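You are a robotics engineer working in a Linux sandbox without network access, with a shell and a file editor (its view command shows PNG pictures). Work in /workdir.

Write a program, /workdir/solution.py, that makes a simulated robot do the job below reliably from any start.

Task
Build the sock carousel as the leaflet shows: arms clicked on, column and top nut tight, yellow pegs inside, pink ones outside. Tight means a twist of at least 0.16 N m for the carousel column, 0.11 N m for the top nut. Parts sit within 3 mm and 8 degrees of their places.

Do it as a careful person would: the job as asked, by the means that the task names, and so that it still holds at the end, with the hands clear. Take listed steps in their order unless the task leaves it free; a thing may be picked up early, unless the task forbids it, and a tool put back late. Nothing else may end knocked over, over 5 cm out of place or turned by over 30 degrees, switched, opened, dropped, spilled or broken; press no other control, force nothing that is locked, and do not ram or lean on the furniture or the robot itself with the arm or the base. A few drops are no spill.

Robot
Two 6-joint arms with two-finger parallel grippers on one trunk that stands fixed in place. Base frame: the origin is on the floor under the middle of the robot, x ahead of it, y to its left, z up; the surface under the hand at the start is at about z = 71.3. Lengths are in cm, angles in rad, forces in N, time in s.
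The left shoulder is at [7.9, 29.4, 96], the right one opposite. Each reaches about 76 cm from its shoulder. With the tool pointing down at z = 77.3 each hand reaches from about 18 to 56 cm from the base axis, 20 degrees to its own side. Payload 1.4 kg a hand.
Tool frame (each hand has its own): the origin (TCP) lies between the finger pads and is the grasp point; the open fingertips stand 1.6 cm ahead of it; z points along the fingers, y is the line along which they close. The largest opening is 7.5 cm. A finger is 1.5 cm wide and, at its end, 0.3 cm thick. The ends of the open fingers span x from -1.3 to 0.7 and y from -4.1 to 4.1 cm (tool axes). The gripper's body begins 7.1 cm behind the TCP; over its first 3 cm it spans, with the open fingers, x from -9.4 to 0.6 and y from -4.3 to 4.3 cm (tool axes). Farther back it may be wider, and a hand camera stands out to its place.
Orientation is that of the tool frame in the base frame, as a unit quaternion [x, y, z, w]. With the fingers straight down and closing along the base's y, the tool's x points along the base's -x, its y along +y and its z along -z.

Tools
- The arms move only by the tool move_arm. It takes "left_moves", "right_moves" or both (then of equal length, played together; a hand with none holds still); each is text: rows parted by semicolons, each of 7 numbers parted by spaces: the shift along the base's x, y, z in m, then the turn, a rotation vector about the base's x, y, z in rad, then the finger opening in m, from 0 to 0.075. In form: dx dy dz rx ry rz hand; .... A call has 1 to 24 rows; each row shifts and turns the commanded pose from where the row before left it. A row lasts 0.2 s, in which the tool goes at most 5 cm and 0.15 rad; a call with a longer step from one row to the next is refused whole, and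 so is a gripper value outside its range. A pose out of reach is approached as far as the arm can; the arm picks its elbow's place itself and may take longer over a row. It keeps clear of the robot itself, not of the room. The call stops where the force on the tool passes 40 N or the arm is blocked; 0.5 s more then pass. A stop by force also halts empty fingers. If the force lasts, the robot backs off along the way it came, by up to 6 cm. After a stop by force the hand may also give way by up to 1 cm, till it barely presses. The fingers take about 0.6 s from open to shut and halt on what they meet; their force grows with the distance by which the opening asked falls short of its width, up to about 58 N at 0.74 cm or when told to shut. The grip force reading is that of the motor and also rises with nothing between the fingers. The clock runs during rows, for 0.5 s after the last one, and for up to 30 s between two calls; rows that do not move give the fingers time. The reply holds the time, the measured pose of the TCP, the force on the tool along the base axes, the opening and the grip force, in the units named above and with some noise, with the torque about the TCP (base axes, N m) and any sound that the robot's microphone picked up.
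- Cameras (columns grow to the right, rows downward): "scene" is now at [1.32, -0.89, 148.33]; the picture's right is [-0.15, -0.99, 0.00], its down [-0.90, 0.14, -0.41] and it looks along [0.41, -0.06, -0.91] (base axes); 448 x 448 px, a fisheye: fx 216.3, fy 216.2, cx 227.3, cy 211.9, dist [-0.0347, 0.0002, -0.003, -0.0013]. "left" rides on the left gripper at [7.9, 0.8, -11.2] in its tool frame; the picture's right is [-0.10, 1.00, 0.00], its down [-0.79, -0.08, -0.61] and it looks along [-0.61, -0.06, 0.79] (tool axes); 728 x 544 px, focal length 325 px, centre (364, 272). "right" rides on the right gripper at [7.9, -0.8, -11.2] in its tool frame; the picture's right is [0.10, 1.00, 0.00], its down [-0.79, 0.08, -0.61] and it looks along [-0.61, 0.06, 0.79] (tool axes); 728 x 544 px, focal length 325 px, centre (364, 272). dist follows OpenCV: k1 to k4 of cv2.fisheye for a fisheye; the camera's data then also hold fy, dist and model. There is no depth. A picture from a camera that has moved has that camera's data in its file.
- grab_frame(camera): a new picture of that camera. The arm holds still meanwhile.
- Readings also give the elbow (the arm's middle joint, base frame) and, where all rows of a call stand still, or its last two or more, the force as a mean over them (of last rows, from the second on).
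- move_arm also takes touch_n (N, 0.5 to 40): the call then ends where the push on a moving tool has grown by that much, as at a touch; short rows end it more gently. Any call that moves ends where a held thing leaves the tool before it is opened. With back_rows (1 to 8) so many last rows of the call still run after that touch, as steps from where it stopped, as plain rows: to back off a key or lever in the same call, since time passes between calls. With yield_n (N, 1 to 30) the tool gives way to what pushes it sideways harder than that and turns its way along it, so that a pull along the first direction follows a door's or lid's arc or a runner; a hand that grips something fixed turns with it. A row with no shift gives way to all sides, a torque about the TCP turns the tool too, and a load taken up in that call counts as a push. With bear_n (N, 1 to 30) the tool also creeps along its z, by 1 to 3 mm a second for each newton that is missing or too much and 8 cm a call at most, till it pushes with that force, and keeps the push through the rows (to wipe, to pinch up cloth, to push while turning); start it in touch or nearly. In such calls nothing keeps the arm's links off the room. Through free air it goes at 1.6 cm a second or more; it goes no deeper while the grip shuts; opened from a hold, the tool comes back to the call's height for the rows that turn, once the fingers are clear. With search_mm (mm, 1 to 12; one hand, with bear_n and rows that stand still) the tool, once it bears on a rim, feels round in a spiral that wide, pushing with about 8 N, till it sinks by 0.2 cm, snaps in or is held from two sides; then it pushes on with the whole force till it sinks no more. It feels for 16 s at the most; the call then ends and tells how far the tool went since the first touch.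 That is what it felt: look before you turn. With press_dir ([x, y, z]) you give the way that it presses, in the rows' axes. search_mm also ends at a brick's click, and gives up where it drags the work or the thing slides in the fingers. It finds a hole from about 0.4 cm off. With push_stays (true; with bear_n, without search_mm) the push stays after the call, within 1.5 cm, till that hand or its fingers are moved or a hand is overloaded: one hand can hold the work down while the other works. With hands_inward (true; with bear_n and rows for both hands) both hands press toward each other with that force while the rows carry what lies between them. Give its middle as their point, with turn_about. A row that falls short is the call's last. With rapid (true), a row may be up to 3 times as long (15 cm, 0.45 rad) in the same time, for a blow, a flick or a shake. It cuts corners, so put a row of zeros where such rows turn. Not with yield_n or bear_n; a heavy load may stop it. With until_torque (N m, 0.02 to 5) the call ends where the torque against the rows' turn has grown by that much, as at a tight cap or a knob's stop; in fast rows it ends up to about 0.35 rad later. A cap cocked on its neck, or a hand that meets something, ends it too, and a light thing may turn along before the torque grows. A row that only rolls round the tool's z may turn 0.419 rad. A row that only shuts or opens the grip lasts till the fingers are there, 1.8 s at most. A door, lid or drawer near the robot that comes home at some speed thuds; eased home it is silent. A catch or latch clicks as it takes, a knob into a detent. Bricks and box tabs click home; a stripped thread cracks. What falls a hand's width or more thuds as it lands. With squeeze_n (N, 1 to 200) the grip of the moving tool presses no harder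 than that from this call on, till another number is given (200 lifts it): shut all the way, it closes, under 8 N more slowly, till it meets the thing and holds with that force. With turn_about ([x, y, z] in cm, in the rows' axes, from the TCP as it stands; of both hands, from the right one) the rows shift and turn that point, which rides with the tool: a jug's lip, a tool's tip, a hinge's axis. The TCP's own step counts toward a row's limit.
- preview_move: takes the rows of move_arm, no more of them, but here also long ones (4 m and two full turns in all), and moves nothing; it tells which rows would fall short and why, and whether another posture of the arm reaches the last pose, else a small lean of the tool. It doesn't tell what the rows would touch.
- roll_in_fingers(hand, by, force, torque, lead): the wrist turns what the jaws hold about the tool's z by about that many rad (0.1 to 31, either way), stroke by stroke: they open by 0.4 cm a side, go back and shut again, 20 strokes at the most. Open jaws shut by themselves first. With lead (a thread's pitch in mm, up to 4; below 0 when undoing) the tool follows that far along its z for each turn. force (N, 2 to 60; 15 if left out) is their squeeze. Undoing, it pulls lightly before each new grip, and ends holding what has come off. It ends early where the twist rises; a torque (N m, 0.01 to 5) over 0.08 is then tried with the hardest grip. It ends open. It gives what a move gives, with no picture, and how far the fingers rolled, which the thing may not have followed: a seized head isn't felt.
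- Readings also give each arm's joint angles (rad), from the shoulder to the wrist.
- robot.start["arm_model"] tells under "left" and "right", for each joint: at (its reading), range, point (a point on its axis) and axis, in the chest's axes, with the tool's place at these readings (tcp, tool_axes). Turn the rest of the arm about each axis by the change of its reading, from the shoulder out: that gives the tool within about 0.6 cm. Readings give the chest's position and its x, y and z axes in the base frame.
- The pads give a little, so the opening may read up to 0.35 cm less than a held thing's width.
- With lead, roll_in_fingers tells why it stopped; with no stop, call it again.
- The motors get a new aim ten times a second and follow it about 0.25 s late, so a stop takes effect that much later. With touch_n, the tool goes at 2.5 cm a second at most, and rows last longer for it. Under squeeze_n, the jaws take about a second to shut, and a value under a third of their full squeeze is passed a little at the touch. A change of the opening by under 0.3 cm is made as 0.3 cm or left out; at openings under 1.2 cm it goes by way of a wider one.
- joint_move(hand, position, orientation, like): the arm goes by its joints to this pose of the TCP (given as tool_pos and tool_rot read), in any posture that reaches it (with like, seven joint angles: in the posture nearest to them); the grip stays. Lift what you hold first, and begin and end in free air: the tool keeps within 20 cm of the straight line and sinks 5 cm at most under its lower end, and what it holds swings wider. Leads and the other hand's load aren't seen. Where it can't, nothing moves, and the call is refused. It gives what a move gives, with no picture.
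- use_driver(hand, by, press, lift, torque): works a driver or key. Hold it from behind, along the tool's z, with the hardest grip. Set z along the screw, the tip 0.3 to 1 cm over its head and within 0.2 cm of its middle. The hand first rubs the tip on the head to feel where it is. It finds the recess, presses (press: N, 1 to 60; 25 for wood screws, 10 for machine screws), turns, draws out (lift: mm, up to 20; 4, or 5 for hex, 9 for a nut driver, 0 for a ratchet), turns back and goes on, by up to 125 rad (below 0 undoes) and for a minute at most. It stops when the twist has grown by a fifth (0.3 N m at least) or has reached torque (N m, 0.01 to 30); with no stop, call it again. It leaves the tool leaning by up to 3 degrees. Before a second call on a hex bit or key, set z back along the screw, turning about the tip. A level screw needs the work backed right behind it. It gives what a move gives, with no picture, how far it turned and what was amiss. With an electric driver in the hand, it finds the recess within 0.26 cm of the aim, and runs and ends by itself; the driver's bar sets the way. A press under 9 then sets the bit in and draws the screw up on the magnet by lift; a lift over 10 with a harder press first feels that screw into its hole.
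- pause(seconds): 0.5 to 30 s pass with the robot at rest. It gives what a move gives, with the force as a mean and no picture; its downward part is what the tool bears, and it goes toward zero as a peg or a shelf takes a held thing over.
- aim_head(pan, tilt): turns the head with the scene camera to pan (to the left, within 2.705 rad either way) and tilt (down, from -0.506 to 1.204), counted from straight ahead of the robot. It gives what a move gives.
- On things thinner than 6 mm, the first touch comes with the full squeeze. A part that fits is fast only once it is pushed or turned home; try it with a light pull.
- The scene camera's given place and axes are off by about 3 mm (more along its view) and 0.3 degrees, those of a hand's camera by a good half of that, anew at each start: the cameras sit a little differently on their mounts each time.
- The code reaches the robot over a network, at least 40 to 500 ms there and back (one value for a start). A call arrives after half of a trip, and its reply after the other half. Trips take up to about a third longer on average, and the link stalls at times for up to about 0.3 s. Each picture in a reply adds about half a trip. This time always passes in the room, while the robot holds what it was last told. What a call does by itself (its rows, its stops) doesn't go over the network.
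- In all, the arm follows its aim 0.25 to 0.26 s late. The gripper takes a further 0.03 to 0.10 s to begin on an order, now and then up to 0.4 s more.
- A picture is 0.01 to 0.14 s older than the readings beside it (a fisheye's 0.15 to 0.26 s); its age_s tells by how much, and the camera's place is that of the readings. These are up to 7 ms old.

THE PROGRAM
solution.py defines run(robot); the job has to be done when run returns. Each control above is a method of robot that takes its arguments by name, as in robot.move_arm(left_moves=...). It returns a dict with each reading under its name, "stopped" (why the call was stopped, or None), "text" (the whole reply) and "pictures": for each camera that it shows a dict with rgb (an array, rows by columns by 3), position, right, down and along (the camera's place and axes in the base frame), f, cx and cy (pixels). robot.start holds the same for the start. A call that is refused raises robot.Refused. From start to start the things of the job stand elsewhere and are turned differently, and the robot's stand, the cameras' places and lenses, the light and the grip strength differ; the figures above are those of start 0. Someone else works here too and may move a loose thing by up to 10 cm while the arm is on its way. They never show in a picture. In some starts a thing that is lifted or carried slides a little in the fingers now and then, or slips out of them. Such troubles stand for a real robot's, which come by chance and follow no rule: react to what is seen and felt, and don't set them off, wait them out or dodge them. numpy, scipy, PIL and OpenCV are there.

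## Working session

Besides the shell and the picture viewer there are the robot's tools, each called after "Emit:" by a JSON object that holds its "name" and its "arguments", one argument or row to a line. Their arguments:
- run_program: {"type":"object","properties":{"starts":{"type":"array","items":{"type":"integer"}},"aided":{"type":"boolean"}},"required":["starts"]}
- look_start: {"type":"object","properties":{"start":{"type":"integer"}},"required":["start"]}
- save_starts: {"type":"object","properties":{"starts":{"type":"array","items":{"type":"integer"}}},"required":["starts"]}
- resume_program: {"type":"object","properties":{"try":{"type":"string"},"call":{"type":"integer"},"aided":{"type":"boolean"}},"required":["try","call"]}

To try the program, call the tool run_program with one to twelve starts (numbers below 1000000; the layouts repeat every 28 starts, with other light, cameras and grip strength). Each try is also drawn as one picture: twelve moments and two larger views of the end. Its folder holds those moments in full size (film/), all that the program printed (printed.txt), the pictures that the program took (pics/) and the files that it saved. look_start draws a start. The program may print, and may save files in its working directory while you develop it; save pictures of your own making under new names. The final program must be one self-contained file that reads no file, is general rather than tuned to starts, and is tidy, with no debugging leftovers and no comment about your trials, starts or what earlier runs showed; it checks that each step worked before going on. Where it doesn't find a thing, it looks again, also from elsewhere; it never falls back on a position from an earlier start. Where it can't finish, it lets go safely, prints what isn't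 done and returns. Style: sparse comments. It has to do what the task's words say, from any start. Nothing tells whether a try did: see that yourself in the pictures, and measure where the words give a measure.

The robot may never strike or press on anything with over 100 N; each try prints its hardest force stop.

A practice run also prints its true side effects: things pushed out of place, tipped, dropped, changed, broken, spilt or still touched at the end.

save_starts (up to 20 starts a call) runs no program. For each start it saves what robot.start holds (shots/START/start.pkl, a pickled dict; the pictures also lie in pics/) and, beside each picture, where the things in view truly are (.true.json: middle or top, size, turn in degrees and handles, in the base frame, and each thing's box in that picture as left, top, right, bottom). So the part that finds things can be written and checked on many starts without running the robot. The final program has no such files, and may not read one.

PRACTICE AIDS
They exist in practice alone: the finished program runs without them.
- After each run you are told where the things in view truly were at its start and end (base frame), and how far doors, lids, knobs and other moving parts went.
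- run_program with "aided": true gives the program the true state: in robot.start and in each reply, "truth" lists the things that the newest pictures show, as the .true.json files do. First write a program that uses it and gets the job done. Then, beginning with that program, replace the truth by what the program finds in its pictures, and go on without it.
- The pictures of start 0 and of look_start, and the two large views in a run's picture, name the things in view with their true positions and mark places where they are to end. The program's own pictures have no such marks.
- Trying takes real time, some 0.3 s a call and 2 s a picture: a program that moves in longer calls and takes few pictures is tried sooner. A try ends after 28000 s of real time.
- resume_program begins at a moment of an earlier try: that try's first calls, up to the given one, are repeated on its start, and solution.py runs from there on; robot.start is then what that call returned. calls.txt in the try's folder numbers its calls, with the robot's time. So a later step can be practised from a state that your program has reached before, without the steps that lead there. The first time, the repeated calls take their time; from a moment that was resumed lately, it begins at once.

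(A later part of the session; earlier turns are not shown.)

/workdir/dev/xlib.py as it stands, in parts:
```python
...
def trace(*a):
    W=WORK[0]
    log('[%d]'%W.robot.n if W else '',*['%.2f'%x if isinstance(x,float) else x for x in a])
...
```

View /workdir/dev/b.png

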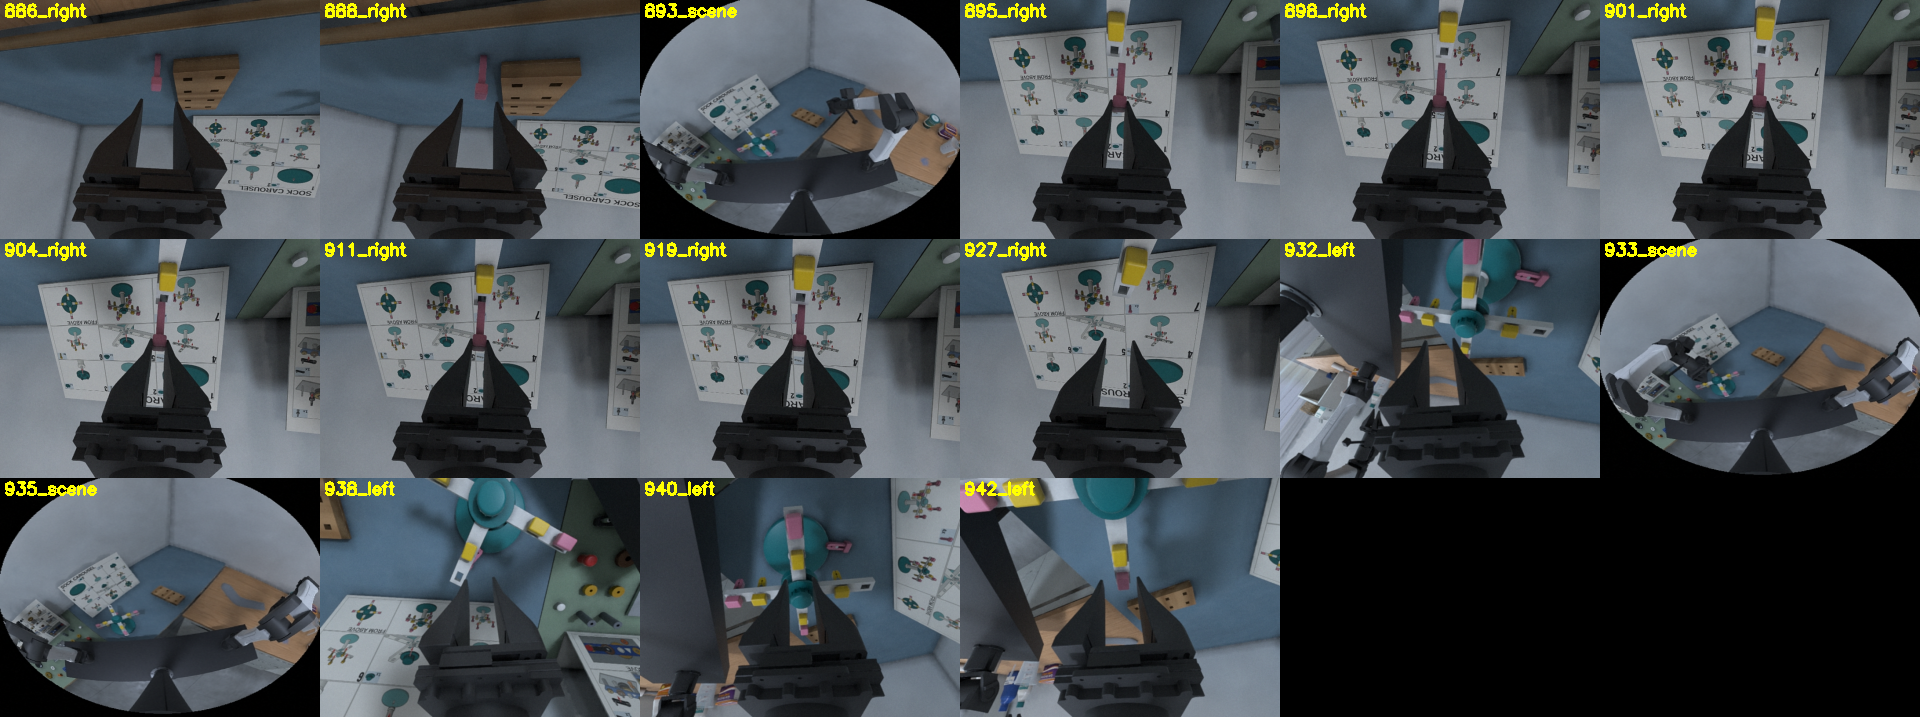

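View /workdir/dev/a.png

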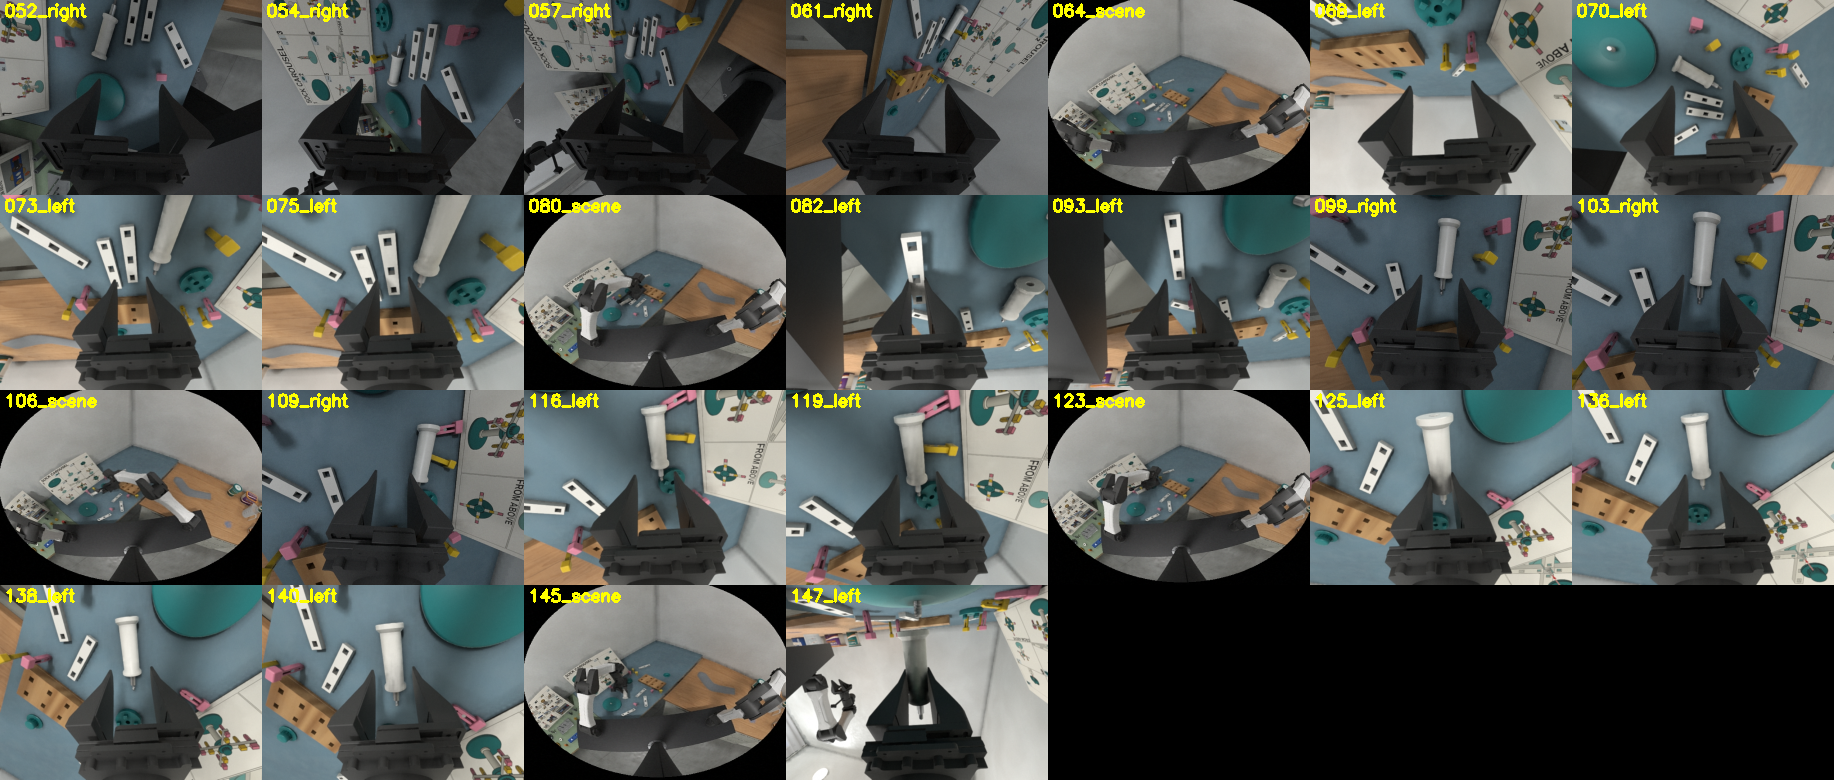

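```bash
cd /workdir && cat > /tmp/pk.py <<'E'
import glob,re,numpy as np
rows=[]
for f in sorted(glob.glob('runs/0[5-9]*_start*/trace.txt')):
    seq=[];last=None
    for l in open(f,errors='ignore'):
        m=re.match(r'\[(\d+)\] press (\d+) (-?[\d.]+) \[([^\]]*)\]',l)
        if m: seq.append((int(m[2]),float(m[3]),float(m[4].split()[2])))
        elif '] seated' in l and seq: last=dict(f=f,call=l[:6],seq=seq,ok=True); rows.append(last); seq=[]
        elif '] dip' in l or '] move' in l: seq=[]; last=None
        elif 'peg has not stayed' in l and last: last['ok']=False
a=np.array([r['seq'][-1][1] for r in rows if r['ok']]); print(len(a),np.percentile(a,[0,0.2,0.5,1,2,5,25,50,75,95,100]).round(2))
for r in sorted(rows,key=lambda r:r['seq'][-1][1])[:22]: print(r['f'][5:17],r['call'],r['ok'],r['seq'])
print()
for r in rows:
    if not r['ok']: print(r['f'][5:17],r['call'],r['seq'])
E
python3 /tmp/pk.py | cut -c1-260; sed -n '/def dip/,/def land/p' dev/src/f_hand.py; awk '$1>=850 && $1<=890' runs/099_start194/calls.txt | tr '\n' ';'
```

```text
1069 [-0.85 -0.69 -0.62 -0.59 -0.53 -0.45 -0.3  -0.22 -0.14 -0.01  2.45]
072_start91/ [869]  True [(6, 2.95, 8.2), (6, 2.55, 11.0), (6, 2.17, 12.8), (6, 1.7, 11.3), (6, 1.7, 10.7), (9, 0.34, 11.5), (9, -0.76, 13.6), (9, -0.85, 12.7)]
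066_start57/ [650]  True [(6, 2.87, 9.1), (6, 2.21, 11.1), (6, 1.82, 11.4), (6, 1.68, 12.6), (9, 0.62, 12.3), (9, -0.36, 13.5), (9, -0.75, 17.2), (9, -0.7, 11.1)]
058_start35/ [921]  True [(6, 3.05, 8.5), (6, 2.46, 10.6), (6, 2.1, 11.9), (6, 1.83, 11.9), (6, 1.47, 9.8), (6, 1.3, 11.6), (9, -0.09, 10.7), (9, -0.48, 17.0), (9, -0.69, 15.5)]
060_start41/ [687]  True [(6, 2.83, 11.4), (6, 2.31, 11.7), (6, 1.96, 13.0), (6, 1.69, 13.7), (6, 1.45, 12.2), (9, -0.12, 11.4), (9, -0.68, 17.4), (9, -0.67, 14.4)]
060_start29/ [584]  True [(6, 1.51, 6.3), (6, 0.5, 7.6), (6, -0.58, 10.8), (6, -0.66, 13.5)]
066_start81/ [1005] True [(6, 3.18, 8.8), (6, 2.52, 11.5), (6, 2.0, 11.2), (6, 1.62, 11.0), (6, 1.13, 9.8), (6, 0.76, 11.6), (6, 0.31, 10.6), (6, 0.06, 10.8), (9, -0.69, 15.0), (9, -0.63, 13.6)]
067_start59/ [788]  True [(6, 2.77, 9.2), (6, 2.07, 10.5), (6, 1.48, 10.7), (6, 0.95, 11.5), (6, 0.32, 11.2), (6, -0.24, 11.7), (6, -0.6, 11.2), (6, -0.61, 12.3)]
095_start155 [708]  True [(6, 1.99, 6.6), (6, 0.56, 6.7), (6, -0.55, 10.9), (6, -0.61, 12.7)]
066_start59/ [940]  True [(6, 1.78, 4.8), (6, 0.35, 5.2), (6, -0.47, 12.2), (6, -0.6, 15.0)]
093_start149 [883]  True [(6, 3.21, 9.0), (6, 2.97, 10.7), (9, 1.46, 11.2), (9, -0.07, 11.2), (9, -0.47, 16.9), (9, -0.6, 17.2)]
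065_start77/ [1023] True [(6, 3.14, 8.4), (6, 2.57, 10.5), (6, 2.52, 9.4), (9, 0.86, 10.8), (9, -0.45, 14.9), (9, -0.59, 16.5)]
092_start130 [993]  True [(6, 1.95, 6.6), (6, 0.66, 7.6), (6, -0.51, 8.7), (6, -0.59, 15.5)]
066_start80/ [804]  True [(6, 1.59, 5.3), (6, -0.13, 5.3), (6, -0.59, 13.5), (6, -0.58, 12.2)]
067_start62/ [1363] False [(6, 1.44, 7.1), (6, -0.19, 9.8), (6, -0.58, 22.4), (6, -0.58, 20.1)]
070_start52/ [764]  True [(6, 2.4, 5.6), (6, 1.23, 6.3), (6, 0.17, 6.3), (6, -0.54, 13.9), (6, -0.57, 14.6)]
098_start175 [1029] True [(6, 1.32, 3.0), (6, -0.21, 6.2), (6, -0.52, 15.0), (6, -0.55, 14.3)]
098_start182 [748]  True [(6, 3.1, 10.1), (6, 2.82, 11.4), (6, 2.58, 12.6), (9, 1.25, 11.7), (9, 0.0, 12.7), (9, -0.53, 17.3), (9, -0.55, 17.1)]
098_start182 [780]  True [(6, 1.47, 4.8), (6, -0.3, 9.8), (6, -0.55, 14.4)]
051_start2/t [768]  True [(6, 2.27, 5.7), (6, 0.63, 7.1), (6, -0.22, 13.5), (6, -0.51, 14.6), (6, -0.54, 13.9)]
067_start59/ [820]  True [(6, 3.15, 9.6), (9, 2.09, 13.3), (9, 1.11, 13.3), (9, 0.09, 12.8), (9, -0.52, 16.7), (9, -0.54, 18.6)]
084_start108 [726]  True [(6, 3.34, 8.6), (6, 3.16, 10.3), (9, 2.46, 13.1), (9, 1.59, 13.0), (9, 0.67, 13.6), (9, -0.17, 13.1), (9, -0.51, 17.2), (9, -0.54, 16.9)]
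092_start126 [691]  True [(6, 3.3, 9.4), (6, 2.7, 12.9), (6, 2.16, 13.1), (6, 1.61, 13.5), (6, 1.15, 12.4), (6, 0.9, 11.7), (6, 0.73, 11.6), (9, -0.4, 13.7), (9, -0.54, 18.4)]

066_start56/ [1049] [(6, 3.53, 11.6), (6, 3.18, 13.4), (6, 3.08, 13.9), (9, 2.81, 15.6), (9, 2.65, 16.3), (12, 2.07, 17.2), (12, 1.89, 17.2), (15, 1.76, 16.0), (18, 1.55, 20.3)]
067_start62/ [1363] [(6, 1.44, 7.1), (6, -0.19, 9.8), (6, -0.58, 22.4), (6, -0.58, 20.1)]
092_start134 [843]  [(6, 2.79, 10.4), (6, 1.78, 12.9), (6, 0.82, 11.0), (6, 0.02, 12.1), (6, -0.27, 21.3), (6, -0.28, 19.8)]
    def dip(self, tip, depth):
        """Lowers tip by the shoulder alone."""
        self.follow(self.joints - np.outer([0.5, 1, 1], depth / self.slopes(tip)[2, 1] * SHOULDER))

    def land(self, target):
850 1380.6 s grab_frame;851 1382.5 s move_arm;852 1384.0 s move_arm;853 1384.2 s grab_frame;854 1386.1 s move_arm;855 1387.8 s move_arm;856 1387.9 s grab_frame;857 1390.2 s move_arm;858 1391.6 s move_arm;859 1393.1 s move_arm;860 1394.6 s move_arm;861 1396.0 s move_arm;862 1397.5 s move_arm;863 1397.7 s grab_frame;864 1400.1 s move_arm;865 1401.5 s move_arm;866 1403.0 s move_arm;867 1404.5 s move_arm;868 1405.9 s move_arm;869 1407.4 s move_arm;870 1408.7 s move_arm;871 1408.8 s grab_frame;872 1411.7 s move_arm;873 1413.4 s move_arm;874 1415.0 s move_arm;875 1416.4 s move_arm;876 1417.7 s move_arm;877 1418.7 s move_arm;878 1420.0 s move_arm;879 1420.2 s grab_frame;880 1427.6 s move_arm;881 1430.4 s move_arm;882 1431.3 s joint_move;883 1436.2 s move_arm;884 1436.3 s grab_frame;885 1437.1 s grab_frame;886 1442.2 s move_arm;887 1442.3 s grab_frame;888 1443.6 s joint_move;889 1446.7 s move_arm;890 1446.8 s grab_frame;
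```

```bash
cd /workdir && cmp solution.py runs/099_start198/solution.py && echo same; python3 dev/lint.py solution.py; grep -n -i -E "trace|debug|LAST\b|truth|open\(|pickle|checkpoint|/workdir|imwrite|earlier run|start [0-9]" solution.py | grep -v -E "\blast\b" ; sed -n 1,22p solution.py; tail -22 solution.py; grep -n "^\s*#" solution.py | grep -v -- "-----"
```

```text
same
unused top ['run']
lines 3033 max 120 over 120: 0 over 130: 0
"""Builds the sock carousel: column, hub, four arms, top nut, yellow pegs inside, pink pegs outside.

Lengths are in cm and angles in rad. A pose is a 4 x 4 matrix in the base frame.
"""
import copy
from contextlib import suppress
from dataclasses import dataclass, field, replace
from functools import reduce
from itertools import islice, product

import cv2
import numpy as np
from scipy.spatial.transform import Rotation

PI = np.pi
X, Y, Z = np.eye(3)
TABLE = 74.0


# ---------------------------------------------------------------- geometry

def spin(vector):
        angle *= (steps - 1) / 12
        joints = hand.joints_for(carousel.turned(np.linspace(0, angle, int(abs(angle) / 0.1) + 2)) @ tool)
        hand.follow(joints[np.cumprod(hand.leeway(joints) > -0.02) > 0])
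        carousel.spun = about(Z, angle) @ carousel.spun
        hand.lift(4)
        self.aim_at(hand, ARM, index, 0.4)

    def aim_at(self, hand, kind, index, turn):
        picture = hand.look()
        slot = self.carousel.sight(picture, kind, index, turn)
        return slot


def run(robot):
    builder = None
    try:
        builder = Builder(robot)
        builder.build()
    except (Trouble, ValueError, robot.Refused) as trouble:
        print('Stopped: %s. Not done: %s.' % (trouble, builder.give_up() if builder else 'everything'))
    else:
        print('Not seen to sit home: %s.' % ', '.join(builder.unseen) if builder.unseen else 'The carousel is built.')
805:# mass in kg, the link that bears it and its place on that link
807:# what the readings may be off by: joint zeros, shoulder's pose, camera's mount, flex per N m, play
1318:# grips for fitting a part: the camera sees both the part and its slot
1322:# grips for moving a part about on the table
1338:# how a standing peg comes to rest between the pads: its turn and its width there
1993:                    # the flank of a leaning finger is a wedge, and drives the part off its way
2190:        # a quarter turn off, most edges still match, so the colour round each pin tells which ones bear arms
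2202:        # from low down, a bare foot also half matches what stands behind it
2341:# poses from which an arm falls to where it lies: over its end, with its other face up, and off its edge
2417:        # this posture is shunned from now on, unless the grip takes
2551:                # an arm looks the same from both faces, but it clicks only the right way up
2792:            # one that seemed to have come off may be in its place after all
```

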